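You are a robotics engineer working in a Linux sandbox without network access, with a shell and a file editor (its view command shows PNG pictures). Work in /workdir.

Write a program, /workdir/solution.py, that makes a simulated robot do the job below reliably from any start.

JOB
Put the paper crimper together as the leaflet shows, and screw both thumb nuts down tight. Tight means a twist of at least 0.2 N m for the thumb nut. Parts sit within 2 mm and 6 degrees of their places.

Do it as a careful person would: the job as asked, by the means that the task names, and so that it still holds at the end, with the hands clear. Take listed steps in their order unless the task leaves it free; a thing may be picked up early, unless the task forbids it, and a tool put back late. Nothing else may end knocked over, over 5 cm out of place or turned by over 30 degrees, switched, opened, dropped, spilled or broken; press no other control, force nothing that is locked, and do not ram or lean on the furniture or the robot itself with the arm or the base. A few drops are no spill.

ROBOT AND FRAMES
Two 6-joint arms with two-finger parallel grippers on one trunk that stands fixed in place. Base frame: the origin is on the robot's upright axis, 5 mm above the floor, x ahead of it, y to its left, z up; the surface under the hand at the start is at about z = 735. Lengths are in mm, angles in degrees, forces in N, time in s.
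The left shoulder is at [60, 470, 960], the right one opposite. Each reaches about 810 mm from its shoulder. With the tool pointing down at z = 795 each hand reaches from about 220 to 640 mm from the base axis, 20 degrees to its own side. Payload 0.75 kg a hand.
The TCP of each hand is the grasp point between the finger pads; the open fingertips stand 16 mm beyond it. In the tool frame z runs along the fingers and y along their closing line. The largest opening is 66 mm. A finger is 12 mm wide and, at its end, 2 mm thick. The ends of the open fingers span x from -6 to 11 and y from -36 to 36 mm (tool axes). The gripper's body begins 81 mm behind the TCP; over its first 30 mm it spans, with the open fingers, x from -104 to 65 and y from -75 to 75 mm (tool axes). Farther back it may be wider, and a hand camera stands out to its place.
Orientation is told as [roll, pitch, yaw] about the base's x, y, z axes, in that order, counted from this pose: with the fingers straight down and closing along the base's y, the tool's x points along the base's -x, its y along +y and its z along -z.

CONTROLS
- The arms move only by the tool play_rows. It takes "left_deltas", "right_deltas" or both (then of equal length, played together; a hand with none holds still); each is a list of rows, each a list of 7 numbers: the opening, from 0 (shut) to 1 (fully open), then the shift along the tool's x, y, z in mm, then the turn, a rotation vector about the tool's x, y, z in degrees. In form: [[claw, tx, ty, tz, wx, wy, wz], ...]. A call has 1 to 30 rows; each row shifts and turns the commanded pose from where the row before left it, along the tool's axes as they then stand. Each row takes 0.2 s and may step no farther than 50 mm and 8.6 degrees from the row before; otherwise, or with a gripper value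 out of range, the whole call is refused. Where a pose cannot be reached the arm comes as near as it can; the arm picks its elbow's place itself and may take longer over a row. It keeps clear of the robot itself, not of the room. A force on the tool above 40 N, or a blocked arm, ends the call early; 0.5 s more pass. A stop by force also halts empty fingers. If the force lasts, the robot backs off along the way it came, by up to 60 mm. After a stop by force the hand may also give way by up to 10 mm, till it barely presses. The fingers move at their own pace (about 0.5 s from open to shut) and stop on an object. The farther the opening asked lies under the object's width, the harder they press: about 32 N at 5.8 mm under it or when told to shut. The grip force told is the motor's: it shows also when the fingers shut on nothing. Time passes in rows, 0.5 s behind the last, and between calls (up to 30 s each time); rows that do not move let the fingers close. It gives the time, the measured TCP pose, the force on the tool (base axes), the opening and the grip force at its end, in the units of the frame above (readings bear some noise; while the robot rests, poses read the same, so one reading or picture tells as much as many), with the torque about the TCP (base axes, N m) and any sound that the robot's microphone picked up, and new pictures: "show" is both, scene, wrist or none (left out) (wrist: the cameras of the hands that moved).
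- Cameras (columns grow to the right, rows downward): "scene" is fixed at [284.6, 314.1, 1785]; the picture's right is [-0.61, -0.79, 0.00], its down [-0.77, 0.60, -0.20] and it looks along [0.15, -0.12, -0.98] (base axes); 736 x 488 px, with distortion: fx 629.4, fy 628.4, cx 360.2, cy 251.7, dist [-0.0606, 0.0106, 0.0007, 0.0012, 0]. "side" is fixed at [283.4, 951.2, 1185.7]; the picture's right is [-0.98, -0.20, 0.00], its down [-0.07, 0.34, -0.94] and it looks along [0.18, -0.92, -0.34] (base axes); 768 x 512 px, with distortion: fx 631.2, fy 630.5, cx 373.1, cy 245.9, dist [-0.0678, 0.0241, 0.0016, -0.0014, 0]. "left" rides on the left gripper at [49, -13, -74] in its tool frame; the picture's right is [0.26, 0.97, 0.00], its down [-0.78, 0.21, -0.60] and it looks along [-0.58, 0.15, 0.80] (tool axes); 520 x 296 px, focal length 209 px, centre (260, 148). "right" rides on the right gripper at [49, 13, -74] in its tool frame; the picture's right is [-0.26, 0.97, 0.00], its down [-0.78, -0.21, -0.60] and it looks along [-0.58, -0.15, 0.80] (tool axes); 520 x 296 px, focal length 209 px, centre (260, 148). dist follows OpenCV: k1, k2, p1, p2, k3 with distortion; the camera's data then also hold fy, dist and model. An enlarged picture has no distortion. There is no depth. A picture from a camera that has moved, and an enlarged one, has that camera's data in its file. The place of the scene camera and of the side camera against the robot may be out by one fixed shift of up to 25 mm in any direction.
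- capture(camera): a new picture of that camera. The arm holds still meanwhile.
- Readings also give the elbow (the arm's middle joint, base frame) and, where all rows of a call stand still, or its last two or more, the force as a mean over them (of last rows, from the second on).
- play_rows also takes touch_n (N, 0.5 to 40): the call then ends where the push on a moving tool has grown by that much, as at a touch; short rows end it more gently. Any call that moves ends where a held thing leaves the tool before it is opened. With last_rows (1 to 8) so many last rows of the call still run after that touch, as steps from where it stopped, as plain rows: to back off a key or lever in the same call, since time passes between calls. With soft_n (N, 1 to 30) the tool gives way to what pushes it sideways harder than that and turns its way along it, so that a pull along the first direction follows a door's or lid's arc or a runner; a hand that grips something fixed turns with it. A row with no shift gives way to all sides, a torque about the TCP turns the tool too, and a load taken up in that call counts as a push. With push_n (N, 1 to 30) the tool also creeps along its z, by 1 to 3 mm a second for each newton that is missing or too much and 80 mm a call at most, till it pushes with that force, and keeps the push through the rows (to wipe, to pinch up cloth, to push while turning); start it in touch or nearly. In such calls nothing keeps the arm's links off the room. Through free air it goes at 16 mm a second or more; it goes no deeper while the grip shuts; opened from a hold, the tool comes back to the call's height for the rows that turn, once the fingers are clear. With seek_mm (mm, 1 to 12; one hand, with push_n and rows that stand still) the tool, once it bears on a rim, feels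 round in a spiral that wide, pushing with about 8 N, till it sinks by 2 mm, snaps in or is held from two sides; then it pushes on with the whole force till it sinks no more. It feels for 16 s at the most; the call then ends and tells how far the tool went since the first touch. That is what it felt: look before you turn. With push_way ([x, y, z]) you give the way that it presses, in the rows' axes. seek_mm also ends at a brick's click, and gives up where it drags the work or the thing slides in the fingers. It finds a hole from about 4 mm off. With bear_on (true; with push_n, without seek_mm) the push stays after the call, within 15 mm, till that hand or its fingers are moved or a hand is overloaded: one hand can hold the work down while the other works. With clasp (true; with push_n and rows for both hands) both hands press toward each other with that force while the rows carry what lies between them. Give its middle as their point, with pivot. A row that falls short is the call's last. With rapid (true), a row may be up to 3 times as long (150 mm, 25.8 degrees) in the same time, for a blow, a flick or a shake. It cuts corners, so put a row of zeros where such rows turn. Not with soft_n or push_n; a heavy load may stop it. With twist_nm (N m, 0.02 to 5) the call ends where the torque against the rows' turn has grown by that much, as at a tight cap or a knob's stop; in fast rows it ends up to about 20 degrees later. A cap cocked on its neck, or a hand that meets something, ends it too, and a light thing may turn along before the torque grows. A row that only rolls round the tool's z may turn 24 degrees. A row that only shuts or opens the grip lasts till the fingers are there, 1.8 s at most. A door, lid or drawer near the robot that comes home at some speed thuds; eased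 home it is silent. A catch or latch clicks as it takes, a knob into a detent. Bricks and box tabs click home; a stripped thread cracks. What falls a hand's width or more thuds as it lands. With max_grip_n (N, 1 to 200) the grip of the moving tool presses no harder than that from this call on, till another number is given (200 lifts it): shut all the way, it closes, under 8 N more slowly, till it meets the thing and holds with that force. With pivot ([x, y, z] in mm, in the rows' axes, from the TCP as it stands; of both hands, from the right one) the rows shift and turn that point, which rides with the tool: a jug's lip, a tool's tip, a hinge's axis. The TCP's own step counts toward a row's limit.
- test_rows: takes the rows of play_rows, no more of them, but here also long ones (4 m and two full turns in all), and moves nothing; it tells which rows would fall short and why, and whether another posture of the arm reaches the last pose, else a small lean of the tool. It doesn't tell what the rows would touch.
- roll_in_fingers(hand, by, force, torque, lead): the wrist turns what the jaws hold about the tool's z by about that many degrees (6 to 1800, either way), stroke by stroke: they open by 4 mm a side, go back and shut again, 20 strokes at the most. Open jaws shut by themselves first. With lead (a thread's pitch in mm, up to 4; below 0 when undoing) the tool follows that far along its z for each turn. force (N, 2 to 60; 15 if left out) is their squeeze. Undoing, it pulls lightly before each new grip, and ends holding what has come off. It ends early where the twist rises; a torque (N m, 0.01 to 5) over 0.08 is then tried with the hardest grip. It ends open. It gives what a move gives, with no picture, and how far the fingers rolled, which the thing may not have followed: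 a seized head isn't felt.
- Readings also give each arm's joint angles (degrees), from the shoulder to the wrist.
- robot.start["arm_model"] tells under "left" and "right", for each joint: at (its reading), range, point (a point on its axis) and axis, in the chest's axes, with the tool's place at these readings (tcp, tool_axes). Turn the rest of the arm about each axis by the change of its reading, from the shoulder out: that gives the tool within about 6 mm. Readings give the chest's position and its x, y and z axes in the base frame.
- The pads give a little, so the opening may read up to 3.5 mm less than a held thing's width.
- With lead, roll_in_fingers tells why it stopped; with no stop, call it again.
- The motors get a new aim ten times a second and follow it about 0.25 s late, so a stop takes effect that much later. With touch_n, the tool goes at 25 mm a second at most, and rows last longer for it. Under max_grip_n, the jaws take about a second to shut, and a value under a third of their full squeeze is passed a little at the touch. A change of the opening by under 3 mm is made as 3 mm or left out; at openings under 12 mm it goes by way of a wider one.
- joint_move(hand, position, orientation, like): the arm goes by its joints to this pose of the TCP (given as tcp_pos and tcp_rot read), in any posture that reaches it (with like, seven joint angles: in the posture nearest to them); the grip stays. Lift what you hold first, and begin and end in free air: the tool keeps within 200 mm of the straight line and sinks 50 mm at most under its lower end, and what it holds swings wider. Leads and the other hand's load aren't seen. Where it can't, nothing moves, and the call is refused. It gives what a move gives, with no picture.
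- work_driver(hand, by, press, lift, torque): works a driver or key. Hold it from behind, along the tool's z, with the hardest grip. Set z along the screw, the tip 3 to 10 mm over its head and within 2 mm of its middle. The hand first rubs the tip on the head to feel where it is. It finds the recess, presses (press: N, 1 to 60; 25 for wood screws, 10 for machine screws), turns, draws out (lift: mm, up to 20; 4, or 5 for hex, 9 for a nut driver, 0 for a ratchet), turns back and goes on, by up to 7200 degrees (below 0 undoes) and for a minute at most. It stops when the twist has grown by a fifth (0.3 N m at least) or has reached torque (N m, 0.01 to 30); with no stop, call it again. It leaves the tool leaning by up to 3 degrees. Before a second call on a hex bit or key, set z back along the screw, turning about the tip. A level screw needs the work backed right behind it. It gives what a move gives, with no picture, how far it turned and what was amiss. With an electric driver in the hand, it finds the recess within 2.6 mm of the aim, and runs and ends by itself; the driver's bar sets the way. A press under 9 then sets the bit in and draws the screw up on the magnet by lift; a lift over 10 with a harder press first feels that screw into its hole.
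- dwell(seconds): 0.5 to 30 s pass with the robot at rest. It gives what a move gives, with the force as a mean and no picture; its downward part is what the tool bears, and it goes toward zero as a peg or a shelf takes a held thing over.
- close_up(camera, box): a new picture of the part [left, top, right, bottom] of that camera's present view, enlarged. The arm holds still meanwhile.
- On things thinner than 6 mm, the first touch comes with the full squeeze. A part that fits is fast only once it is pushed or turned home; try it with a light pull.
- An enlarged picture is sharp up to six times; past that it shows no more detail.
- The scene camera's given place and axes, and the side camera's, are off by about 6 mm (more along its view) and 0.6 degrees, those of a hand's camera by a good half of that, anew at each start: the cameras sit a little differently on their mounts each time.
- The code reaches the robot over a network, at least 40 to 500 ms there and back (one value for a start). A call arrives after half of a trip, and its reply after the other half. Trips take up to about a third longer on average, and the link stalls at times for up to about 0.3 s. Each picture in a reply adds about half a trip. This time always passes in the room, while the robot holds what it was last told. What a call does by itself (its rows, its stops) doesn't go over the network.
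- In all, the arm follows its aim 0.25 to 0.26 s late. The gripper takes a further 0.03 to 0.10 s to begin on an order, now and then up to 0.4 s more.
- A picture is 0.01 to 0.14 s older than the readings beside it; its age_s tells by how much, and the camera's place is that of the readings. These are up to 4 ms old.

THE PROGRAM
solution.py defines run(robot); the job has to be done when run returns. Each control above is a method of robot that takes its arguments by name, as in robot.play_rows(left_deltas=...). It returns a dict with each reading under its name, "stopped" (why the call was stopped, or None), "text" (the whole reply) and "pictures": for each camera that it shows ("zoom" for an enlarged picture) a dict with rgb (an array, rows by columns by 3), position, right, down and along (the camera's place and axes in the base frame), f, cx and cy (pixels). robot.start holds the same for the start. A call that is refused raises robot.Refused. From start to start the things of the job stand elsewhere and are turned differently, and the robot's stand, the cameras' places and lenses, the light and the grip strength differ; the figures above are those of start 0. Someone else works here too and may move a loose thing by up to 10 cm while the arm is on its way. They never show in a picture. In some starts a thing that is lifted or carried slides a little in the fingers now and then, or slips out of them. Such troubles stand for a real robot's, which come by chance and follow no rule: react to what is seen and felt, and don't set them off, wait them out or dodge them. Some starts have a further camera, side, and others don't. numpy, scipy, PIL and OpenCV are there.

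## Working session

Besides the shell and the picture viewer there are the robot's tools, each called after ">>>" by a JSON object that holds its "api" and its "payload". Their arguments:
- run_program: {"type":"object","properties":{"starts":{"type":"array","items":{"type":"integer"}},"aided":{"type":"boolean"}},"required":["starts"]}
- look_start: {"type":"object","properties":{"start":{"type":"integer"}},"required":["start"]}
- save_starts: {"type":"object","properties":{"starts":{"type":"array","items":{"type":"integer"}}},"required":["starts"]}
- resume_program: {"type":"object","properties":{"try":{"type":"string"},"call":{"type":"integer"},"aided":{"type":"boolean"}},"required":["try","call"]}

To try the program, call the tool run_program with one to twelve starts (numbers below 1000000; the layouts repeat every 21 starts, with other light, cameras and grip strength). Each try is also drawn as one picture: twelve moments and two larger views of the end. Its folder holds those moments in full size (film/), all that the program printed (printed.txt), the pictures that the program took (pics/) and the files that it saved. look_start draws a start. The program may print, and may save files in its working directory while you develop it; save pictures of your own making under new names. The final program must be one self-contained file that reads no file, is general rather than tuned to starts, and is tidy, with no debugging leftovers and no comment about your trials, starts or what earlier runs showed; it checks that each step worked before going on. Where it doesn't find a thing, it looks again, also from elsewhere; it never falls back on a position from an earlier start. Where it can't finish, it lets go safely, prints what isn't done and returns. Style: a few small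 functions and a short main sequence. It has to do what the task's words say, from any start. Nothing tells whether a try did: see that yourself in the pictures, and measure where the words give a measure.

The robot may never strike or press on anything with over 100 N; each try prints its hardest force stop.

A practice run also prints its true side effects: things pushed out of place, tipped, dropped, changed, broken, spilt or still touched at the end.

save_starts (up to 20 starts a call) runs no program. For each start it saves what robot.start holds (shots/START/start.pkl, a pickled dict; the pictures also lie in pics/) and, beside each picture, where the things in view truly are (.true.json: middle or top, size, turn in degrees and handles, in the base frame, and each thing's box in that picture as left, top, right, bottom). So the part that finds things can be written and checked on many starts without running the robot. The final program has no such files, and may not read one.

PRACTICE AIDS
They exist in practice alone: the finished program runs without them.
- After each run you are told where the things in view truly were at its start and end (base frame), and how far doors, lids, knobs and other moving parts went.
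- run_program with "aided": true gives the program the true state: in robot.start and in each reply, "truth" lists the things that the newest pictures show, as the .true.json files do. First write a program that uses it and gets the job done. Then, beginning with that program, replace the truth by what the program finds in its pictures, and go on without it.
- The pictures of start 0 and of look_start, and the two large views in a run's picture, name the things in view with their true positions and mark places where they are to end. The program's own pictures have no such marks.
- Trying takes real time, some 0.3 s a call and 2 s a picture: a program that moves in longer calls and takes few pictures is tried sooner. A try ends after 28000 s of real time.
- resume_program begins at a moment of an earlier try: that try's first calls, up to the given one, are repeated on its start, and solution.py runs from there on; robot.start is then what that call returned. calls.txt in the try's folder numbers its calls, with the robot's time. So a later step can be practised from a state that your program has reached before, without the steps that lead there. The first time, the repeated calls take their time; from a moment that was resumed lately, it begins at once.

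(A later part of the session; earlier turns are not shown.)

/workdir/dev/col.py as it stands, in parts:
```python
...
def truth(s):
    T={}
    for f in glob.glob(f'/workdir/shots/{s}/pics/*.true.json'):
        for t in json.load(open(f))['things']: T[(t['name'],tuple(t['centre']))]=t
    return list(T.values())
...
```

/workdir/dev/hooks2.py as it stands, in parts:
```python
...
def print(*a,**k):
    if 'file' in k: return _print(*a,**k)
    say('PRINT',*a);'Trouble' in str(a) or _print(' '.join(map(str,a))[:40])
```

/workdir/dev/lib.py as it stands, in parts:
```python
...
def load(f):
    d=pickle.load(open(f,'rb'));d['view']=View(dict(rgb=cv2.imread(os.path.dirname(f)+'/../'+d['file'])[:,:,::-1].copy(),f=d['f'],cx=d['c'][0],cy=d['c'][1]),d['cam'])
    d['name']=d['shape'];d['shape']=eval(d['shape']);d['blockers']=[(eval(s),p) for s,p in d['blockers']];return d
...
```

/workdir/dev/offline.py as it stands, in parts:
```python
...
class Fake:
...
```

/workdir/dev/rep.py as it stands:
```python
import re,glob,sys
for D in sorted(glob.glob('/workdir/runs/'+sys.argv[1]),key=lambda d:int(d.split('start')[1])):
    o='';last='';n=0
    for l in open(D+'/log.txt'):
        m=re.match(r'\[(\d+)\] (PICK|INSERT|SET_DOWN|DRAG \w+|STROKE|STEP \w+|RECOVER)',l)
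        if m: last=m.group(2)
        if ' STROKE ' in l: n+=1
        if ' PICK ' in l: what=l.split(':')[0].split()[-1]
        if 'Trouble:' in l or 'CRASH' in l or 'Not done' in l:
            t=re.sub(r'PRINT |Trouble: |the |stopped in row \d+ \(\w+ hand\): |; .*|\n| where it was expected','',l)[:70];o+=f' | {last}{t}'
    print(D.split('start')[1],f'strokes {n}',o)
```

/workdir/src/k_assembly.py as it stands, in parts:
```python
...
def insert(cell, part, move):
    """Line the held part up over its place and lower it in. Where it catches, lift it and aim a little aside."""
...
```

>>> {"api": "run_program", "payload": {"starts": [387,388,389,390,391,392,394,395,396,397,399,400]}}

```text
start 387: the program ran to its end; ended at 1591 s after 925 calls; force stops 0; side effects: none; picture: runs/064_start387/film.png
truly, at the start (base frame, mm): crimper frame middle [533.0, 260.0, 798.0], turned -94.0 degrees; drive roller middle [594.0, 80.0, 771.0], turned 95.0 degrees; upper roller middle [528.0, 83.0, 771.0], turned -86.0 degrees; bearing block middle [638.0, -45.0, 755.0], turned 63.0 degrees; bearing block middle [436.0, -107.0, 749.0], turned 36.0 degrees; top plate middle [461.0, 69.0, 763.0], turned -83.0 degrees; thumb nut middle [548.0, -167.0, 747.0], turned 178.0 degrees; thumb nut middle [384.0, 105.0, 747.0], turned -142.0 degrees; crimper parts board middle [542.0, 14.0, 759.0], turned -83.0 degrees; crimper leaflet middle [783.0, 290.0, 872.0], turned -84.0 degrees
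truly, at the end (base frame, mm): crimper frame middle [533.0, 260.0, 798.0], turned -94.0 degrees; drive roller middle [532.0, 249.0, 786.0], turned 176.0 degrees; upper roller middle [533.0, 259.0, 815.0], turned 176.0 degrees; bearing block middle [530.0, 219.0, 828.0], turned -94.0 degrees; bearing block middle [535.0, 299.0, 828.0], turned 86.0 degrees; top plate middle [533.0, 260.0, 841.0], turned -94.0 degrees; thumb nut middle [516.0, 301.0, 853.0], turned -106.0 degrees; thumb nut middle [549.0, 219.0, 853.0], turned 170.0 degrees
A thumb nut is down, with 0.40 N m at th
A thumb nut is down, with 0.37 N m at th
The crimper is assembled and both thumb

start 388: the program ran to its end; ended at 2748 s after 1897 calls; force stops 0; side effects: none; picture: runs/064_start388/film.png
truly, at the start (base frame, mm): crimper frame middle [574.0, -343.0, 804.0], turned -145.0 degrees; drive roller middle [485.0, -514.0, 777.0], turned 44.0 degrees; upper roller middle [445.0, -462.0, 777.0], turned -129.0 degrees; bearing block middle [347.0, -634.0, 761.0], turned -156.0 degrees; bearing block middle [274.0, -286.0, 753.0], turned 21.0 degrees; top plate middle [392.0, -419.0, 769.0], turned -133.0 degrees; thumb nut middle [218.0, -632.0, 753.0], turned 135.0 degrees; thumb nut middle [198.0, -585.0, 753.0], turned -65.0 degrees; crimper parts board middle [401.0, -516.0, 765.0], turned -133.0 degrees
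truly, at the end (base frame, mm): crimper frame middle [574.0, -343.0, 804.0], turned -145.0 degrees; drive roller middle [485.0, -514.0, 777.0], turned 44.0 degrees; upper roller middle [445.0, -462.0, 777.0], turned -129.0 degrees; bearing block middle [347.0, -634.0, 761.0], turned -156.0 degrees; bearing block middle [274.0, -286.0, 753.0], turned 21.0 degrees; top plate middle [392.0, -419.0, 769.0], turned -133.0 degrees; thumb nut middle [218.0, -632.0, 753.0], turned 135.0 degrees; thumb nut middle [198.0, -585.0, 753.0], turned -65.0 degrees; crimper parts board middle [401.0, -516.0, 765.0], turned -133.0 degrees; crimper leaflet middle [727.0, -520.0, 878.0], turned -131.0 degrees
Not done: find the parts, fit the drive

start 389: the program ran to its end; ended at 1741 s after 1004 calls; force stops 0; side effects: none; picture: runs/064_start389/film.png
truly, at the start (base frame, mm): crimper frame middle [495.0, 152.0, 797.0], turned -100.0 degrees; drive roller middle [553.0, -32.0, 770.0], turned 93.0 degrees; upper roller middle [487.0, -25.0, 770.0], turned -86.0 degrees; bearing block middle [331.0, -281.0, 747.0], turned 177.0 degrees; bearing block middle [579.0, -155.0, 755.0], turned -170.0 degrees; top plate middle [420.0, -35.0, 762.0], turned -86.0 degrees; thumb nut middle [474.0, -160.0, 754.0], turned 97.0 degrees; thumb nut middle [555.0, -211.0, 754.0], turned -56.0 degrees; crimper parts board middle [497.0, -95.0, 758.0], turned -86.0 degrees
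truly, at the end (base frame, mm): crimper frame middle [483.0, 178.0, 797.0], turned -99.0 degrees; drive roller middle [481.0, 168.0, 785.0], turned 171.0 degrees; upper roller middle [483.0, 178.0, 815.0], turned 171.0 degrees; bearing block middle [489.0, 217.0, 828.0], turned -99.0 degrees; bearing block middle [476.0, 138.0, 828.0], turned -99.0 degrees; top plate middle [483.0, 178.0, 840.0], turned -99.0 degrees; thumb nut middle [495.0, 135.0, 852.0], turned 134.0 degrees; thumb nut middle [470.0, 220.0, 852.0], turned -41.0 degrees
A thumb nut is down, with 0.36 N m at th
A thumb nut is down, with 0.37 N m at th
The crimper is assembled and both thumb

start 390: the program ran to its end; ended at 1844 s after 1144 calls; force stops 0; side effects: none; picture: runs/064_start390/film.png
truly, at the start (base frame, mm): crimper frame middle [564.0, 242.0, 794.0], turned -87.0 degrees; drive roller middle [589.0, 40.0, 767.0], turned 95.0 degrees; upper roller middle [523.0, 42.0, 767.0], turned -86.0 degrees; bearing block middle [605.0, -47.0, 751.0], turned -57.0 degrees; bearing block middle [425.0, -123.0, 744.0], turned 104.0 degrees; top plate middle [456.0, 28.0, 759.0], turned -83.0 degrees; thumb nut middle [345.0, -219.0, 743.0], turned -143.0 degrees; thumb nut middle [477.0, -256.0, 743.0], turned 18.0 degrees; crimper parts board middle [537.0, -27.0, 754.0], turned -83.0 degrees
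truly, at the end (base frame, mm): crimper frame middle [537.0, 289.0, 794.0], turned -82.0 degrees; drive roller middle [539.0, 278.0, 782.0], turned -172.0 degrees; upper roller middle [537.0, 289.0, 811.0], turned -172.0 degrees; bearing block middle [531.0, 329.0, 824.0], turned -82.0 degrees; top plate middle [537.0, 290.0, 837.0], turned -82.0 degrees; thumb nut middle [513.0, 326.0, 849.0], turned -104.0 degrees; thumb nut middle [561.0, 253.0, 849.0], turned 70.0 degrees
A thumb nut is down, with 0.28 N m at th
A thumb nut is down, with 0.29 N m at th
The crimper is assembled and both thumb

start 391: the program ran to its end; ended at 1630 s after 1017 calls; force stops 0; side effects: none; picture: runs/064_start391/film.png
truly, at the start (base frame, mm): crimper frame middle [522.0, 234.0, 808.0], turned -90.0 degrees; drive roller middle [634.0, -20.0, 781.0], turned 82.0 degrees; upper roller middle [570.0, -5.0, 781.0], turned -86.0 degrees; bearing block middle [485.0, 104.0, 758.0], turned -159.0 degrees; bearing block middle [394.0, -78.0, 758.0], turned -129.0 degrees; top plate middle [502.0, -4.0, 773.0], turned -94.0 degrees; thumb nut middle [548.0, -197.0, 765.0], turned 150.0 degrees; thumb nut middle [637.0, 214.0, 757.0], turned 56.0 degrees; crimper parts board middle [570.0, -75.0, 769.0], turned -94.0 degrees
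truly, at the end (base frame, mm): crimper frame middle [493.0, 350.0, 808.0], turned -89.0 degrees; drive roller middle [492.0, 340.0, 796.0], turned -179.0 degrees; upper roller middle [493.0, 350.0, 826.0], turned -179.0 degrees; bearing block middle [493.0, 310.0, 839.0], turned -89.0 degrees; bearing block middle [492.0, 389.0, 839.0], turned -89.0 degrees; top plate middle [492.0, 350.0, 851.0], turned -89.0 degrees; thumb nut middle [473.0, 389.0, 863.0], turned -121.0 degrees; thumb nut middle [512.0, 310.0, 863.0], turned 87.0 degrees
A thumb nut is down, with 0.30 N m at th
A thumb nut is down, with 0.35 N m at th
The crimper is assembled and both thumb

start 392: the program ran to its end; ended at 1975 s after 1294 calls; force stops 0; side effects: none; picture: runs/064_start392/film.png
truly, at the start (base frame, mm): crimper frame middle [546.0, 178.0, 794.0], turned -75.0 degrees; drive roller middle [598.0, -55.0, 767.0], turned 101.0 degrees; upper roller middle [532.0, -55.0, 767.0], turned -86.0 degrees; bearing block middle [643.0, 69.0, 743.0], turned 100.0 degrees; bearing block middle [477.0, -226.0, 751.0], turned -168.0 degrees; top plate middle [466.0, -72.0, 759.0], turned -80.0 degrees; thumb nut middle [418.0, 208.0, 743.0], turned -148.0 degrees; thumb nut middle [643.0, -236.0, 751.0], turned -169.0 degrees; crimper parts board middle [549.0, -124.0, 755.0], turned -80.0 degrees; crimper leaflet middle [775.0, 183.0, 868.0], turned -79.0 degrees
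truly, at the end (base frame, mm): crimper frame middle [504.0, 242.0, 794.0], turned -78.0 degrees; drive roller middle [506.0, 233.0, 782.0], turned -168.0 degrees; upper roller middle [504.0, 243.0, 812.0], turned 12.0 degrees; bearing block middle [512.0, 204.0, 825.0], turned 102.0 degrees; bearing block middle [496.0, 281.0, 825.0], turned -78.0 degrees; top plate middle [504.0, 243.0, 837.0], turned -78.0 degrees; thumb nut middle [531.0, 207.0, 849.0], turned -176.0 degrees; thumb nut middle [477.0, 278.0, 849.0], turned -86.0 degrees
A thumb nut is down, with 0.27 N m at th
A thumb nut is down, with 0.27 N m at th
The crimper is assembled and both thumb

start 394: the program ran to its end; ended at 1627 s after 1019 calls; force stops 0; side effects: none; picture: runs/064_start394/film.png
truly, at the start (base frame, mm): crimper frame middle [530.0, 115.0, 805.0], turned -86.0 degrees; drive roller middle [618.0, -70.0, 778.0], turned 84.0 degrees; upper roller middle [553.0, -58.0, 778.0], turned -92.0 degrees; bearing block middle [637.0, -307.0, 754.0], turned 136.0 degrees; bearing block middle [302.0, -144.0, 754.0], turned 150.0 degrees; top plate middle [485.0, -60.0, 770.0], turned -92.0 degrees; thumb nut middle [282.0, 45.0, 754.0], turned 28.0 degrees; thumb nut middle [453.0, -267.0, 757.0], turned 8.0 degrees; crimper parts board middle [556.0, -128.0, 765.0], turned -92.0 degrees
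truly, at the end (base frame, mm): crimper frame middle [480.0, 194.0, 805.0], turned -88.0 degrees; drive roller middle [480.0, 184.0, 793.0], turned -177.0 degrees; upper roller middle [480.0, 193.0, 822.0], turned -178.0 degrees; bearing block middle [478.0, 234.0, 835.0], turned -88.0 degrees; bearing block middle [481.0, 154.0, 835.0], turned -88.0 degrees; top plate middle [479.0, 195.0, 848.0], turned -88.0 degrees; thumb nut middle [500.0, 155.0, 860.0], turned 30.0 degrees; thumb nut middle [459.0, 233.0, 860.0], turned -179.0 degrees
A thumb nut is down, with 0.31 N m at th
A thumb nut is down, with 0.32 N m at th
The crimper is assembled and both thumb

start 395: the program ran to its end; ended at 1963 s after 1163 calls; force stops 0; side effects: none; picture: runs/064_start395/film.png
truly, at the start (base frame, mm): crimper frame middle [520.0, 250.0, 796.0], turned -79.0 degrees; drive roller middle [622.0, 32.0, 769.0], turned 83.0 degrees; upper roller middle [558.0, 47.0, 769.0], turned -97.0 degrees; bearing block middle [649.0, -179.0, 747.0], turned 70.0 degrees; bearing block middle [381.0, 47.0, 745.0], turned -100.0 degrees; top plate middle [490.0, 47.0, 761.0], turned -94.0 degrees; thumb nut middle [535.0, -248.0, 745.0], turned 58.0 degrees; thumb nut middle [477.0, -245.0, 745.0], turned -51.0 degrees; crimper parts board middle [558.0, -23.0, 757.0], turned -94.0 degrees
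truly, at the end (base frame, mm): crimper frame middle [520.0, 250.0, 796.0], turned -79.0 degrees; drive roller middle [521.0, 240.0, 784.0], turned -169.0 degrees; upper roller middle [520.0, 250.0, 813.0], turned 11.0 degrees; bearing block middle [512.0, 289.0, 826.0], turned -79.0 degrees; bearing block middle [527.0, 211.0, 826.0], turned -79.0 degrees; top plate middle [519.0, 250.0, 839.0], turned -79.0 degrees; thumb nut middle [546.0, 214.0, 851.0], turned -151.0 degrees; thumb nut middle [493.0, 285.0, 851.0], turned 15.0 degrees
A thumb nut is down, with 0.36 N m at th
A thumb nut is down, with 0.37 N m at th
The crimper is assembled and both thumb

start 396: the program ran to its end; ended at 1707 s after 956 calls; force stops 0; side effects: none; picture: runs/064_start396/film.png
truly, at the start (base frame, mm): crimper frame middle [546.0, 234.0, 796.0], turned -77.0 degrees; drive roller middle [600.0, 42.0, 769.0], turned 98.0 degrees; upper roller middle [535.0, 40.0, 769.0], turned -73.0 degrees; bearing block middle [445.0, -292.0, 745.0], turned 81.0 degrees; bearing block middle [515.0, -136.0, 753.0], turned -119.0 degrees; top plate middle [469.0, 22.0, 761.0], turned -79.0 degrees; thumb nut middle [401.0, -144.0, 745.0], turned -67.0 degrees; thumb nut middle [614.0, -227.0, 745.0], turned -160.0 degrees; crimper parts board middle [553.0, -28.0, 757.0], turned -79.0 degrees
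truly, at the end (base frame, mm): crimper frame middle [515.0, 269.0, 796.0], turned -80.0 degrees; drive roller middle [517.0, 259.0, 784.0], turned -170.0 degrees; upper roller middle [514.0, 270.0, 813.0], turned -170.0 degrees; bearing block middle [508.0, 309.0, 827.0], turned -80.0 degrees; bearing block middle [521.0, 230.0, 827.0], turned 100.0 degrees; top plate middle [515.0, 269.0, 839.0], turned -80.0 degrees; thumb nut middle [540.0, 233.0, 851.0], turned -28.0 degrees; thumb nut middle [489.0, 306.0, 851.0], turned -62.0 degrees
A thumb nut is down, with 0.38 N m at th
A thumb nut is down, with 0.34 N m at th
The crimper is assembled and both thumb

start 397: the program ran to its end; ended at 1844 s after 974 calls; force stops 0; side effects: none; picture: runs/064_start397/film.png
truly, at the start (base frame, mm): crimper frame middle [489.0, 323.0, 795.0], turned -101.0 degrees; drive roller middle [584.0, 88.0, 768.0], turned 88.0 degrees; upper roller middle [519.0, 96.0, 768.0], turned -84.0 degrees; bearing block middle [642.0, 164.0, 746.0], turned 120.0 degrees; bearing block middle [301.0, 107.0, 744.0], turned -166.0 degrees; top plate middle [451.0, 88.0, 760.0], turned -87.0 degrees; thumb nut middle [486.0, -12.0, 752.0], turned 160.0 degrees; thumb nut middle [283.0, 56.0, 744.0], turned 166.0 degrees; crimper parts board middle [527.0, 26.0, 756.0], turned -87.0 degrees
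truly, at the end (base frame, mm): crimper frame middle [490.0, 323.0, 795.0], turned -101.0 degrees; drive roller middle [488.0, 313.0, 783.0], turned 169.0 degrees; upper roller middle [489.0, 322.0, 812.0], turned 169.0 degrees; bearing block middle [482.0, 283.0, 826.0], turned -101.0 degrees; bearing block middle [497.0, 362.0, 826.0], turned -101.0 degrees; top plate middle [490.0, 323.0, 838.0], turned -101.0 degrees; thumb nut middle [501.0, 280.0, 850.0], turned 167.0 degrees; thumb nut middle [479.0, 366.0, 850.0], turned -153.0 degrees
A thumb nut is down, with 0.28 N m at th
A thumb nut is down, with 0.28 N m at th
The crimper is assembled and both thumb

start 399: the program ran to its end; ended at 1874 s after 1078 calls; force stops 0; side effects: none; picture: runs/064_start399/film.png
truly, at the start (base frame, mm): crimper frame middle [562.0, 288.0, 799.0], turned -94.0 degrees; drive roller middle [565.0, 66.0, 772.0], turned 87.0 degrees; upper roller middle [500.0, 76.0, 772.0], turned -84.0 degrees; bearing block middle [497.0, -111.0, 756.0], turned -7.0 degrees; bearing block middle [472.0, -69.0, 756.0], turned -72.0 degrees; top plate middle [432.0, 70.0, 764.0], turned -90.0 degrees; thumb nut middle [315.0, 104.0, 748.0], turned -107.0 degrees; thumb nut middle [344.0, -187.0, 748.0], turned -148.0 degrees; crimper parts board middle [506.0, 6.0, 759.0], turned -90.0 degrees
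truly, at the end (base frame, mm): crimper frame middle [551.0, 311.0, 799.0], turned -93.0 degrees; drive roller middle [550.0, 300.0, 787.0], turned 177.0 degrees; upper roller middle [551.0, 311.0, 816.0], turned 177.0 degrees; bearing block middle [549.0, 271.0, 829.0], turned 87.0 degrees; bearing block middle [553.0, 350.0, 829.0], turned 87.0 degrees; top plate middle [551.0, 311.0, 842.0], turned -93.0 degrees; thumb nut middle [568.0, 270.0, 854.0], turned -98.0 degrees; thumb nut middle [534.0, 352.0, 854.0], turned -78.0 degrees
A thumb nut is down, with 0.40 N m at th
A thumb nut is down, with 0.41 N m at th
The crimper is assembled and both thumb

start 400: the program ran to its end; ended at 2115 s after 1201 calls; force stops 0; side effects: none; picture: runs/064_start400/film.png
truly, at the start (base frame, mm): crimper frame middle [566.0, 90.0, 799.0], turned -76.0 degrees; drive roller middle [569.0, -154.0, 772.0], turned 86.0 degrees; upper roller middle [504.0, -142.0, 772.0], turned -93.0 degrees; bearing block middle [363.0, -290.0, 748.0], turned -177.0 degrees; bearing block middle [491.0, -258.0, 756.0], turned 39.0 degrees; top plate middle [436.0, -146.0, 764.0], turned -91.0 degrees; thumb nut middle [499.0, -324.0, 756.0], turned 5.0 degrees; thumb nut middle [341.0, -163.0, 748.0], turned 40.0 degrees; crimper parts board middle [508.0, -212.0, 759.0], turned -91.0 degrees
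truly, at the end (base frame, mm): crimper frame middle [486.0, 217.0, 799.0], turned -79.0 degrees; drive roller middle [488.0, 207.0, 787.0], turned -169.0 degrees; upper roller middle [487.0, 218.0, 816.0], turned -169.0 degrees; bearing block middle [479.0, 256.0, 829.0], turned -79.0 degrees; bearing block middle [494.0, 179.0, 829.0], turned -79.0 degrees; top plate middle [487.0, 217.0, 842.0], turned -79.0 degrees; thumb nut middle [460.0, 253.0, 854.0], turned 157.0 degrees; thumb nut middle [513.0, 182.0, 854.0], turned 63.0 degrees; crimper parts board middle [506.0, -197.0, 759.0], turned -91.0 degrees
A thumb nut is down, with 0.30 N m at th
A thumb nut is down, with 0.29 N m at th
The crimper is assembled and both thumb
```

```bash
cd /workdir; cp -r src bak/src_064; python dev/rep.py '064*' | cut -c1-330; ls shots | wc -l; du -sh runs shots; df -h . | tail -1
```

```text
387 strokes 18 
388 strokes 0  | STEP get_ready[124] hands' cameras make out too little | RECOVER[363] hands' cameras make out too little | RECOVER[583] hands' cameras make out too little | RECOVER[821] hands' cameras make out too little | RECOVER[1061] hands' cameras make out too little | RECOVER[1281] hands' cameras make out too little | RECO
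389 strokes 19 
390 strokes 23  | PICK[277] bearing block is not
391 strokes 18 
392 strokes 28  | PICK[524] left arm stopped: held thing left tool
394 strokes 18 
395 strokes 18  | DRAG parts[126] left arm stopped: held thing left tool | DRAG parts[169] left arm stopped: held thing left tool | PICK[507] left arm stopped: held thing left tool | PICK[578] right arm stopped: held thing left tool | PICK[605] right arm stopped: held thing left tool
396 strokes 18 
397 strokes 22 
399 strokes 18  | PICK[195] left arm stopped: held thing left tool | PICK[371] bearing block is not
400 strokes 18  | PICK[264] left arm stopped: held thing left tool | PICK[884] right arm stopped: held thing left tool
143
12G	runs
640M	shots
/dev/vda        252G   14G   68G  18% /
```

View /workdir/runs/064_start388/film.png

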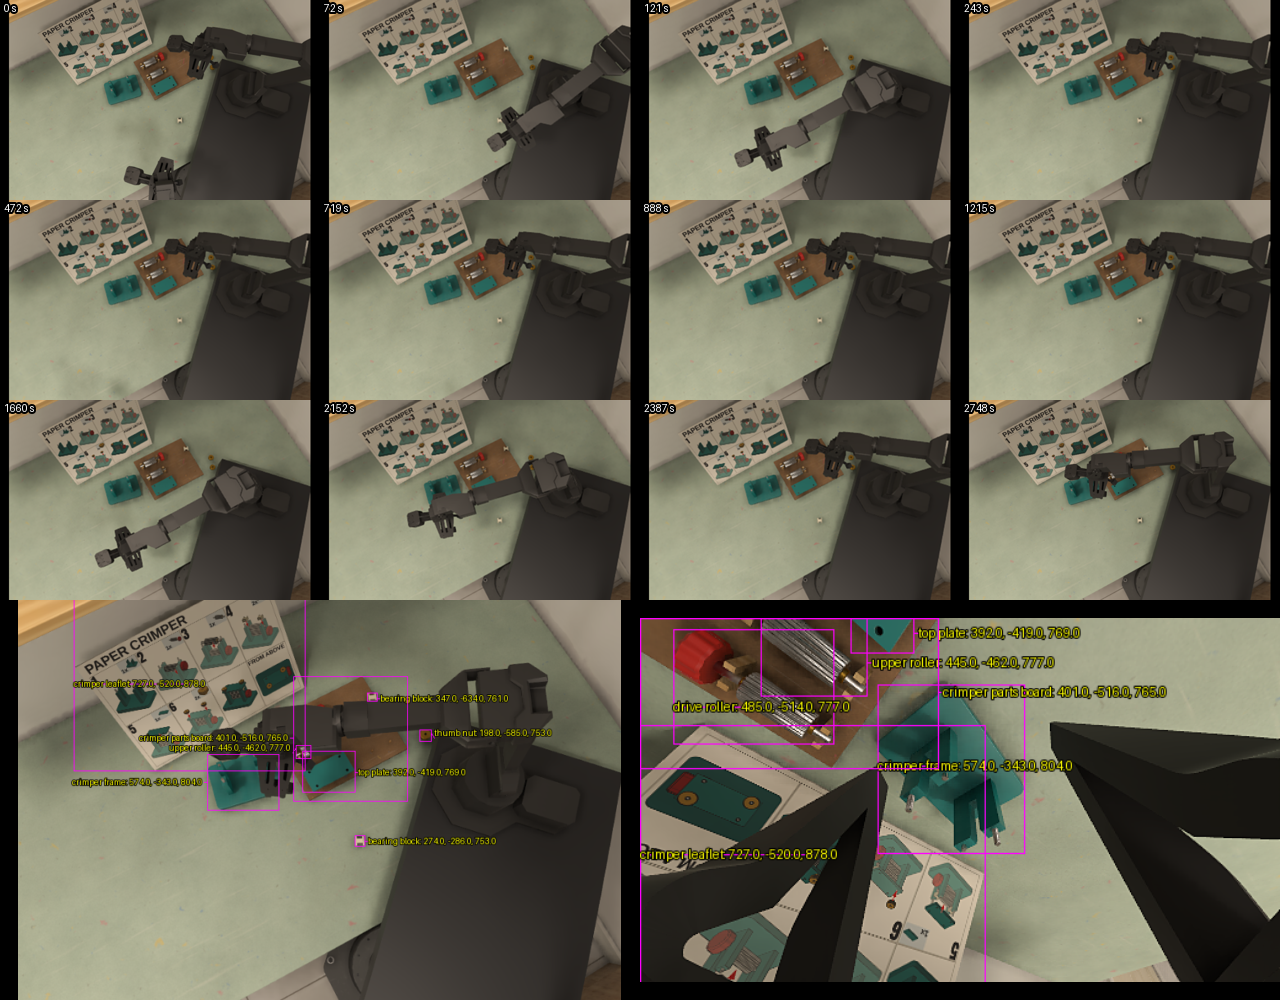

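>>> {"api": "save_starts", "payload": {"starts": [388,2001,2002,2003,2004,2005,2006,2007,2008,2009,2010,2011,2012,2013,2014,2015,2016,2017,2018,2019]}}

```text
shots/388: start.pkl, pics/000_scene.true.json, pics/000_right.true.json, pics/000_left.true.json, pics/000_side.true.json
shots/2001: start.pkl, pics/000_scene.true.json, pics/000_right.true.json, pics/000_left.true.json, pics/000_side.true.json
shots/2002: start.pkl, pics/000_scene.true.json, pics/000_right.true.json, pics/000_left.true.json, pics/000_side.true.json
shots/2003: start.pkl, pics/000_scene.true.json, pics/000_right.true.json, pics/000_left.true.json, pics/000_side.true.json
shots/2004: start.pkl, pics/000_scene.true.json, pics/000_right.true.json, pics/000_left.true.json, pics/000_side.true.json
shots/2005: start.pkl, pics/000_scene.true.json, pics/000_right.true.json, pics/000_left.true.json, pics/000_side.true.json
shots/2006: start.pkl, pics/000_scene.true.json, pics/000_right.true.json, pics/000_left.true.json, pics/000_side.true.json
shots/2007: start.pkl, pics/000_scene.true.json, pics/000_right.true.json, pics/000_left.true.json, pics/000_side.true.json
shots/2008: start.pkl, pics/000_scene.true.json, pics/000_right.true.json, pics/000_left.true.json, pics/000_side.true.json
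shots/2009: start.pkl, pics/000_scene.true.json, pics/000_right.true.json, pics/000_left.true.json, pics/000_side.true.json
shots/2010: start.pkl, pics/000_scene.true.json, pics/000_right.true.json, pics/000_left.true.json, pics/000_side.true.json
shots/2011: start.pkl, pics/000_scene.true.json, pics/000_right.true.json, pics/000_left.true.json, pics/000_side.true.json
shots/2012: start.pkl, pics/000_scene.true.json, pics/000_right.true.json, pics/000_left.true.json, pics/000_side.true.json
shots/2013: start.pkl, pics/000_scene.true.json, pics/000_right.true.json, pics/000_left.true.json, pics/000_side.true.json
shots/2014: start.pkl, pics/000_scene.true.json, pics/000_right.true.json, pics/000_left.true.json, pics/000_side.true.json
shots/2015: start.pkl, pics/000_scene.true.json, pics/000_right.true.json, pics/000_left.true.json, pics/000_side.true.json
shots/2016: start.pkl, pics/000_scene.true.json, pics/000_right.true.json, pics/000_left.true.json, pics/000_side.true.json
shots/2017: start.pkl, pics/000_scene.true.json, pics/000_right.true.json, pics/000_left.true.json, pics/000_side.true.json
shots/2018: start.pkl, pics/000_scene.true.json, pics/000_right.true.json, pics/000_left.true.json, pics/000_side.true.json
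shots/2019: start.pkl, pics/000_scene.true.json, pics/000_right.true.json, pics/000_left.true.json, pics/000_side.true.json
```

```bash
cd /workdir; cat dev/offline.py | cut -c1-220; cat > dev/stands.py <<'E'
import glob,json,collections
B=collections.defaultdict(lambda:collections.defaultdict(list))
for d in glob.glob('/workdir/shots/*'):
    n=int(d.split('/')[-1])
    for f in glob.glob(d+'/**/*.true.json',recursive=True):
        T=json.load(open(f));T=T if isinstance(T,list) else T.get('things',T)
        fr=[t for t in T if t['name'].endswith('frame')]
        if fr: B[n%21][(round(fr[0]['centre'][0],-1),round(fr[0]['centre'][1],-1),round(fr[0]['yaw'],-1))].append(n);break
for k in sorted(B):
    if len(B[k])>1: print(k,{p:(len(v) if len(v)>3 else v) for p,v in B[k].items()})
print(sum(len(v) for b in B.values() for v in b.values()))
E
python dev/stands.py
```

```text
from lib import *
from col import truth
class Fake:
    def __init__(s,n):
        s.start=pickle.load(open(f'/workdir/shots/{n}/start.pkl','rb'))
    def close_up(s,camera,box):
        p=s.start['pictures'][camera];H,W=p['rgb'].shape[:2];z=min(W/(box[2]-box[0]),2.5);K=np.array([[p['f'],0,p['cx']-.5],[0,p['fy'],p['cy']-.5],[0,0,1]]);f,cx,cy=p['f']*z,(p['cx']-box[0])*z,(p['cy']-box[1])*z
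        m=cv2.initUndistortRectifyMap(K,p['dist'],None,np.array([[f,0,cx-.5],[0,f,cy-.5],[0,0,1]]),(int((box[2]-box[0])*z),int((box[3]-box[1])*z)),cv2.CV_32FC1)
        return {'pictures':{'zoom':dict(rgb=cv2.remap(p['rgb'],*m,cv2.INTER_CUBIC),f=f,cx=cx,cy=cy)}}
if __name__=='__main__':
  ims=[]
  for n in map(int,sys.argv[1:]):
    t=time.time();c=Cell(Fake(n));search(c,c.scene);v=c.scene.look(np.insert(BENCH[::20,::20],2,735,axis=2),100);T=truth(n);o=''
    for x in c.things:
        if x.pose is None: o+=f' {x.kind.name[:5]} --';continue
        m=apply(x.pose,np.mean(x.kind.shape.bounds,axis=0));o+=f" {x.kind.name[:5]} {min([norm(m-q['centre']) for q in T if q['name'].endswith(x.kind.name)],default=-1):.0f}"
    print(n,f'{time.time()-t:.1f}s',o);ims.append(draw(v,c.solids()))
  mont(ims[:6],'/workdir/v/a.png',2)
4 {(540.0, 240.0, -90.0): 6, (490.0, 190.0, -90.0): [4]}
10 {(550.0, 260.0, -100.0): 6, (570.0, -340.0, -140.0): [388, 2005]}
16 {(530.0, 120.0, -90.0): 4, (430.0, 240.0, -40.0): [163], (530.0, 20.0, -90.0): 5}
18 {(550.0, 230.0, -80.0): 7, (550.0, 240.0, -80.0): [18]}
20 {(610.0, 110.0, -60.0): [41, 20], (540.0, 260.0, -60.0): [2015]}
163
```

>>> {"api": "save_starts", "payload": {"starts": [2020,2021,2022,2023,2024,2025,2026,2027,2028,2029,2030,2031,2032,2033,2034,2035,2036,2037,2038,2039]}}

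```text
shots/2020: start.pkl, pics/000_scene.true.json, pics/000_right.true.json, pics/000_left.true.json, pics/000_side.true.json
shots/2021: start.pkl, pics/000_scene.true.json, pics/000_right.true.json, pics/000_left.true.json, pics/000_side.true.json
shots/2022: start.pkl, pics/000_scene.true.json, pics/000_right.true.json, pics/000_left.true.json, pics/000_side.true.json
shots/2023: start.pkl, pics/000_scene.true.json, pics/000_right.true.json, pics/000_left.true.json, pics/000_side.true.json
shots/2024: start.pkl, pics/000_scene.true.json, pics/000_right.true.json, pics/000_left.true.json, pics/000_side.true.json
shots/2025: start.pkl, pics/000_scene.true.json, pics/000_right.true.json, pics/000_left.true.json, pics/000_side.true.json
shots/2026: start.pkl, pics/000_scene.true.json, pics/000_right.true.json, pics/000_left.true.json, pics/000_side.true.json
shots/2027: start.pkl, pics/000_scene.true.json, pics/000_right.true.json, pics/000_left.true.json, pics/000_side.true.json
shots/2028: start.pkl, pics/000_scene.true.json, pics/000_right.true.json, pics/000_left.true.json, pics/000_side.true.json
shots/2029: start.pkl, pics/000_scene.true.json, pics/000_right.true.json, pics/000_left.true.json, pics/000_side.true.json
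shots/2030: start.pkl, pics/000_scene.true.json, pics/000_right.true.json, pics/000_left.true.json, pics/000_side.true.json
shots/2031: start.pkl, pics/000_scene.true.json, pics/000_right.true.json, pics/000_left.true.json, pics/000_side.true.json
shots/2032: start.pkl, pics/000_scene.true.json, pics/000_right.true.json, pics/000_left.true.json, pics/000_side.true.json
shots/2033: start.pkl, pics/000_scene.true.json, pics/000_right.true.json, pics/000_left.true.json, pics/000_side.true.json
shots/2034: start.pkl, pics/000_scene.true.json, pics/000_right.true.json, pics/000_left.true.json, pics/000_side.true.json
shots/2035: start.pkl, pics/000_scene.true.json, pics/000_right.true.json, pics/000_left.true.json, pics/000_side.true.json
shots/2036: start.pkl, pics/000_scene.true.json, pics/000_right.true.json, pics/000_left.true.json, pics/000_side.true.json
shots/2037: start.pkl, pics/000_scene.true.json, pics/000_right.true.json, pics/000_left.true.json, pics/000_side.true.json
shots/2038: start.pkl, pics/000_scene.true.json, pics/000_right.true.json, pics/000_left.true.json, pics/000_side.true.json
shots/2039: start.pkl, pics/000_scene.true.json, pics/000_right.true.json, pics/000_left.true.json, pics/000_side.true.json
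```

>>> {"api": "save_starts", "payload": {"starts": [2040,2041,2042,2043,2044,2045,2046,2047,2048,2049,2050,2051,2052,2053,2054,2055,2056,2057,2058,2059]}}

```text
shots/2040: start.pkl, pics/000_scene.true.json, pics/000_right.true.json, pics/000_left.true.json, pics/000_side.true.json
shots/2041: start.pkl, pics/000_scene.true.json, pics/000_right.true.json, pics/000_left.true.json, pics/000_side.true.json
shots/2042: start.pkl, pics/000_scene.true.json, pics/000_right.true.json, pics/000_left.true.json, pics/000_side.true.json
shots/2043: start.pkl, pics/000_scene.true.json, pics/000_right.true.json, pics/000_left.true.json, pics/000_side.true.json
shots/2044: start.pkl, pics/000_scene.true.json, pics/000_right.true.json, pics/000_left.true.json, pics/000_side.true.json
shots/2045: start.pkl, pics/000_scene.true.json, pics/000_right.true.json, pics/000_left.true.json, pics/000_side.true.json
shots/2046: start.pkl, pics/000_scene.true.json, pics/000_right.true.json, pics/000_left.true.json, pics/000_side.true.json
shots/2047: start.pkl, pics/000_scene.true.json, pics/000_right.true.json, pics/000_left.true.json, pics/000_side.true.json
shots/2048: start.pkl, pics/000_scene.true.json, pics/000_right.true.json, pics/000_left.true.json, pics/000_side.true.json
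shots/2049: start.pkl, pics/000_scene.true.json, pics/000_right.true.json, pics/000_left.true.json, pics/000_side.true.json
shots/2050: start.pkl, pics/000_scene.true.json, pics/000_right.true.json, pics/000_left.true.json, pics/000_side.true.json
shots/2051: start.pkl, pics/000_scene.true.json, pics/000_right.true.json, pics/000_left.true.json, pics/000_side.true.json
shots/2052: start.pkl, pics/000_scene.true.json, pics/000_right.true.json, pics/000_left.true.json, pics/000_side.true.json
shots/2053: start.pkl, pics/000_scene.true.json, pics/000_right.true.json, pics/000_left.true.json, pics/000_side.true.json
shots/2054: start.pkl, pics/000_scene.true.json, pics/000_right.true.json, pics/000_left.true.json, pics/000_side.true.json
shots/2055: start.pkl, pics/000_scene.true.json, pics/000_right.true.json, pics/000_left.true.json, pics/000_side.true.json
shots/2056: start.pkl, pics/000_scene.true.json, pics/000_right.true.json, pics/000_left.true.json, pics/000_side.true.json
shots/2057: start.pkl, pics/000_scene.true.json, pics/000_right.true.json, pics/000_left.true.json, pics/000_side.true.json
shots/2058: start.pkl, pics/000_scene.true.json, pics/000_right.true.json, pics/000_left.true.json, pics/000_side.true.json
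shots/2059: start.pkl, pics/000_scene.true.json, pics/000_right.true.json, pics/000_left.true.json, pics/000_side.true.json
```

>>> {"api": "save_starts", "payload": {"starts": [2060,2061,2062,2063,2064,2065,2066,2067,2068,2069,2070,2071,2072,2073,2074,2075,2076,2077,2078,2079]}}

```text
shots/2060: start.pkl, pics/000_scene.true.json, pics/000_right.true.json, pics/000_left.true.json, pics/000_side.true.json
shots/2061: start.pkl, pics/000_scene.true.json, pics/000_right.true.json, pics/000_left.true.json, pics/000_side.true.json
shots/2062: start.pkl, pics/000_scene.true.json, pics/000_right.true.json, pics/000_left.true.json, pics/000_side.true.json
shots/2063: start.pkl, pics/000_scene.true.json, pics/000_right.true.json, pics/000_left.true.json, pics/000_side.true.json
shots/2064: start.pkl, pics/000_scene.true.json, pics/000_right.true.json, pics/000_left.true.json, pics/000_side.true.json
shots/2065: start.pkl, pics/000_scene.true.json, pics/000_right.true.json, pics/000_left.true.json, pics/000_side.true.json
shots/2066: start.pkl, pics/000_scene.true.json, pics/000_right.true.json, pics/000_left.true.json, pics/000_side.true.json
shots/2067: start.pkl, pics/000_scene.true.json, pics/000_right.true.json, pics/000_left.true.json, pics/000_side.true.json
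shots/2068: start.pkl, pics/000_scene.true.json, pics/000_right.true.json, pics/000_left.true.json, pics/000_side.true.json
shots/2069: start.pkl, pics/000_scene.true.json, pics/000_right.true.json, pics/000_left.true.json, pics/000_side.true.json
shots/2070: start.pkl, pics/000_scene.true.json, pics/000_right.true.json, pics/000_left.true.json, pics/000_side.true.json
shots/2071: start.pkl, pics/000_scene.true.json, pics/000_right.true.json, pics/000_left.true.json, pics/000_side.true.json
shots/2072: start.pkl, pics/000_scene.true.json, pics/000_right.true.json, pics/000_left.true.json, pics/000_side.true.json
shots/2073: start.pkl, pics/000_scene.true.json, pics/000_right.true.json, pics/000_left.true.json, pics/000_side.true.json
shots/2074: start.pkl, pics/000_scene.true.json, pics/000_right.true.json, pics/000_left.true.json, pics/000_side.true.json
shots/2075: start.pkl, pics/000_scene.true.json, pics/000_right.true.json, pics/000_left.true.json, pics/000_side.true.json
shots/2076: start.pkl, pics/000_scene.true.json, pics/000_right.true.json, pics/000_left.true.json, pics/000_side.true.json
shots/2077: start.pkl, pics/000_scene.true.json, pics/000_right.true.json, pics/000_left.true.json, pics/000_side.true.json
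shots/2078: start.pkl, pics/000_scene.true.json, pics/000_right.true.json, pics/000_left.true.json, pics/000_side.true.json
shots/2079: start.pkl, pics/000_scene.true.json, pics/000_right.true.json, pics/000_left.true.json, pics/000_side.true.json
```

```bash
cd /workdir; python dev/stands.py; python - <<'E'
import sys;sys.path.insert(0,'dev')
from col import truth
for t in truth(163): print(t['name'],t['centre'],t['yaw'])
E
grep -n "class Camera" -A42 src/d_vision.py
```

```text
4 {(540.0, 240.0, -90.0): 9, (490.0, 190.0, -90.0): [4]}
10 {(550.0, 260.0, -100.0): 8, (570.0, -340.0, -140.0): [388, 2005, 2026]}
16 {(530.0, 120.0, -90.0): 7, (430.0, 240.0, -40.0): [163], (530.0, 20.0, -90.0): 5}
18 {(550.0, 230.0, -80.0): 9, (550.0, 240.0, -80.0): [2055, 18]}
20 {(610.0, 110.0, -60.0): 5, (540.0, 260.0, -60.0): [2015]}
223
crimper frame [427.0, 239.0, 790.0] -41.0
drive roller [621.0, 170.0, 763.0] 129.0
upper roller [566.0, 133.0, 763.0] -47.0
bearing block [802.0, 16.0, 739.0] -179.0
bearing block [449.0, -105.0, 739.0] -165.0
top plate [520.0, 83.0, 755.0] -47.0
thumb nut [302.0, 14.0, 739.0] 73.0
thumb nut [643.0, -86.0, 742.0] 53.0
crimper parts board [618.0, 86.0, 751.0] -47.0
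145:class Camera:
146-    """A fixed camera, or one that rides on an arm."""
147-
148-    def __init__(self, robot, name, arm=None):
149-        self.robot, self.name, self.arm, self.plain = robot, name, arm, robot.start["pictures"][name]
150-        pose = shift(*self.plain["position"])
151-        axes = np.c_[self.plain["right"], self.plain["down"], self.plain["along"]]
152-        pose[:3, :3] = Rotation.from_matrix(axes).as_matrix()
153-        self.mount = inv(arm.tool) @ pose if arm else pose
154-
155-    @property
156-    def pose(self):
157-        return self.arm.tool @ self.mount if self.arm else self.mount
158-
159-    @property
160-    def fingers(self):
161-        return fingers(self.arm.tool, self.arm.opening) if self.arm else []
162-
163-    def look(self, points, margin=0.0):
164-        """An enlarged picture of the points, with margin mm around them."""
165-        whole = View(self.plain, self.pose)
166-        around = box((-margin, margin), (-margin, margin), [0]) @ whole.pose[:3, :3].T
167-        pixels = whole.project(np.reshape(points, (-1, 1, 3)) + around)
168-        low, high = (np.clip(edge(pixels, axis=(0, 1)), 0, whole.size) for edge in (np.min, np.max))
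169-        size = whole.size * max(*(high - low) / whole.size, 1 / 6)
170-        corner = np.clip((low + high - size) / 2, 0, whole.size - size)
171-        reply = self.robot.close_up(camera=self.name, box=np.r_[corner, corner + size].round().astype(int).tolist())
172-        return View(reply["pictures"]["zoom"], whole.pose)
```

```bash
cd /workdir; sed -n 1,24p runs/064_start388/log.txt | cut -c1-110; cd dev; python - <<'E'
from offline import *
ims=[]
for n in (388,2005,2026):
    s=Fake(n).start;print(n,s['pictures']['scene']['position'],s['right_tcp_pos'],s['left_tcp_pos'])
    ims+=[cv2.resize(s['pictures'][k]['rgb'][:,:,::-1],(640,426)) for k in('scene','side')]
cv2.imwrite('/workdir/v/a.png',np.vstack([np.hstack(ims[k:k+2]) for k in (0,2,4)]))
E
```

```text
[0] STEP get_ready  t 0.0
[33] search scene 12.9s
[33]    leaflet: [ 654.3 -462.7  735. ] yaw -131.3 tilt 0.0
[33]    frame: [ 573.9 -348.3  734.3] yaw -145.0 tilt 0.0
[33]    parts board: MISSING
[33]    drive roller: [ 492.2 -518.6  751.9] yaw -135.1 tilt 4.0
[33]    upper roller: [ 444.3 -472.3  749.8] yaw -133.7 tilt 0.0
[33]    top plate: [ 389.8 -428.9  739. ] yaw -133.7 tilt 0.0
[33]    thumb nut: MISSING
[33]    thumb nut: MISSING
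[33]    bearing block: [273.9  -8.1 745.7] yaw 133.4 tilt 96.3
[33]    bearing block: [ 270.  -288.6  743. ] yaw 20.2 tilt 0.0
[45] search left 14.9s
[45]    parts board: MISSING
[45]    thumb nut: [504.1 367.1 748.1] yaw -64.6 tilt 89.9
[45]    thumb nut: [266.6  28.6 746. ] yaw -47.9 tilt 52.8
[49] search right 0.3s
[49]    parts board: MISSING
[53] search left 0.3s
[53]    parts board: MISSING
[57] search right 0.3s
[57]    parts board: MISSING
[61] search right 0.5s
[61]    parts board: MISSING
388 [ 331.  -125.3 1778.3] [288.2, -446.2, 1027.8] [287.7, -31.1, 970.4]
2005 [ 355.2  -15.7 1975. ] [302.6, -455.3, 1018.4] [394.9, 469.7, 1014.2]
2026 [  21.3 -501.4 1736. ] [323.7, -351.4, 1011.9] [286.3, -44.0, 969.9]
```

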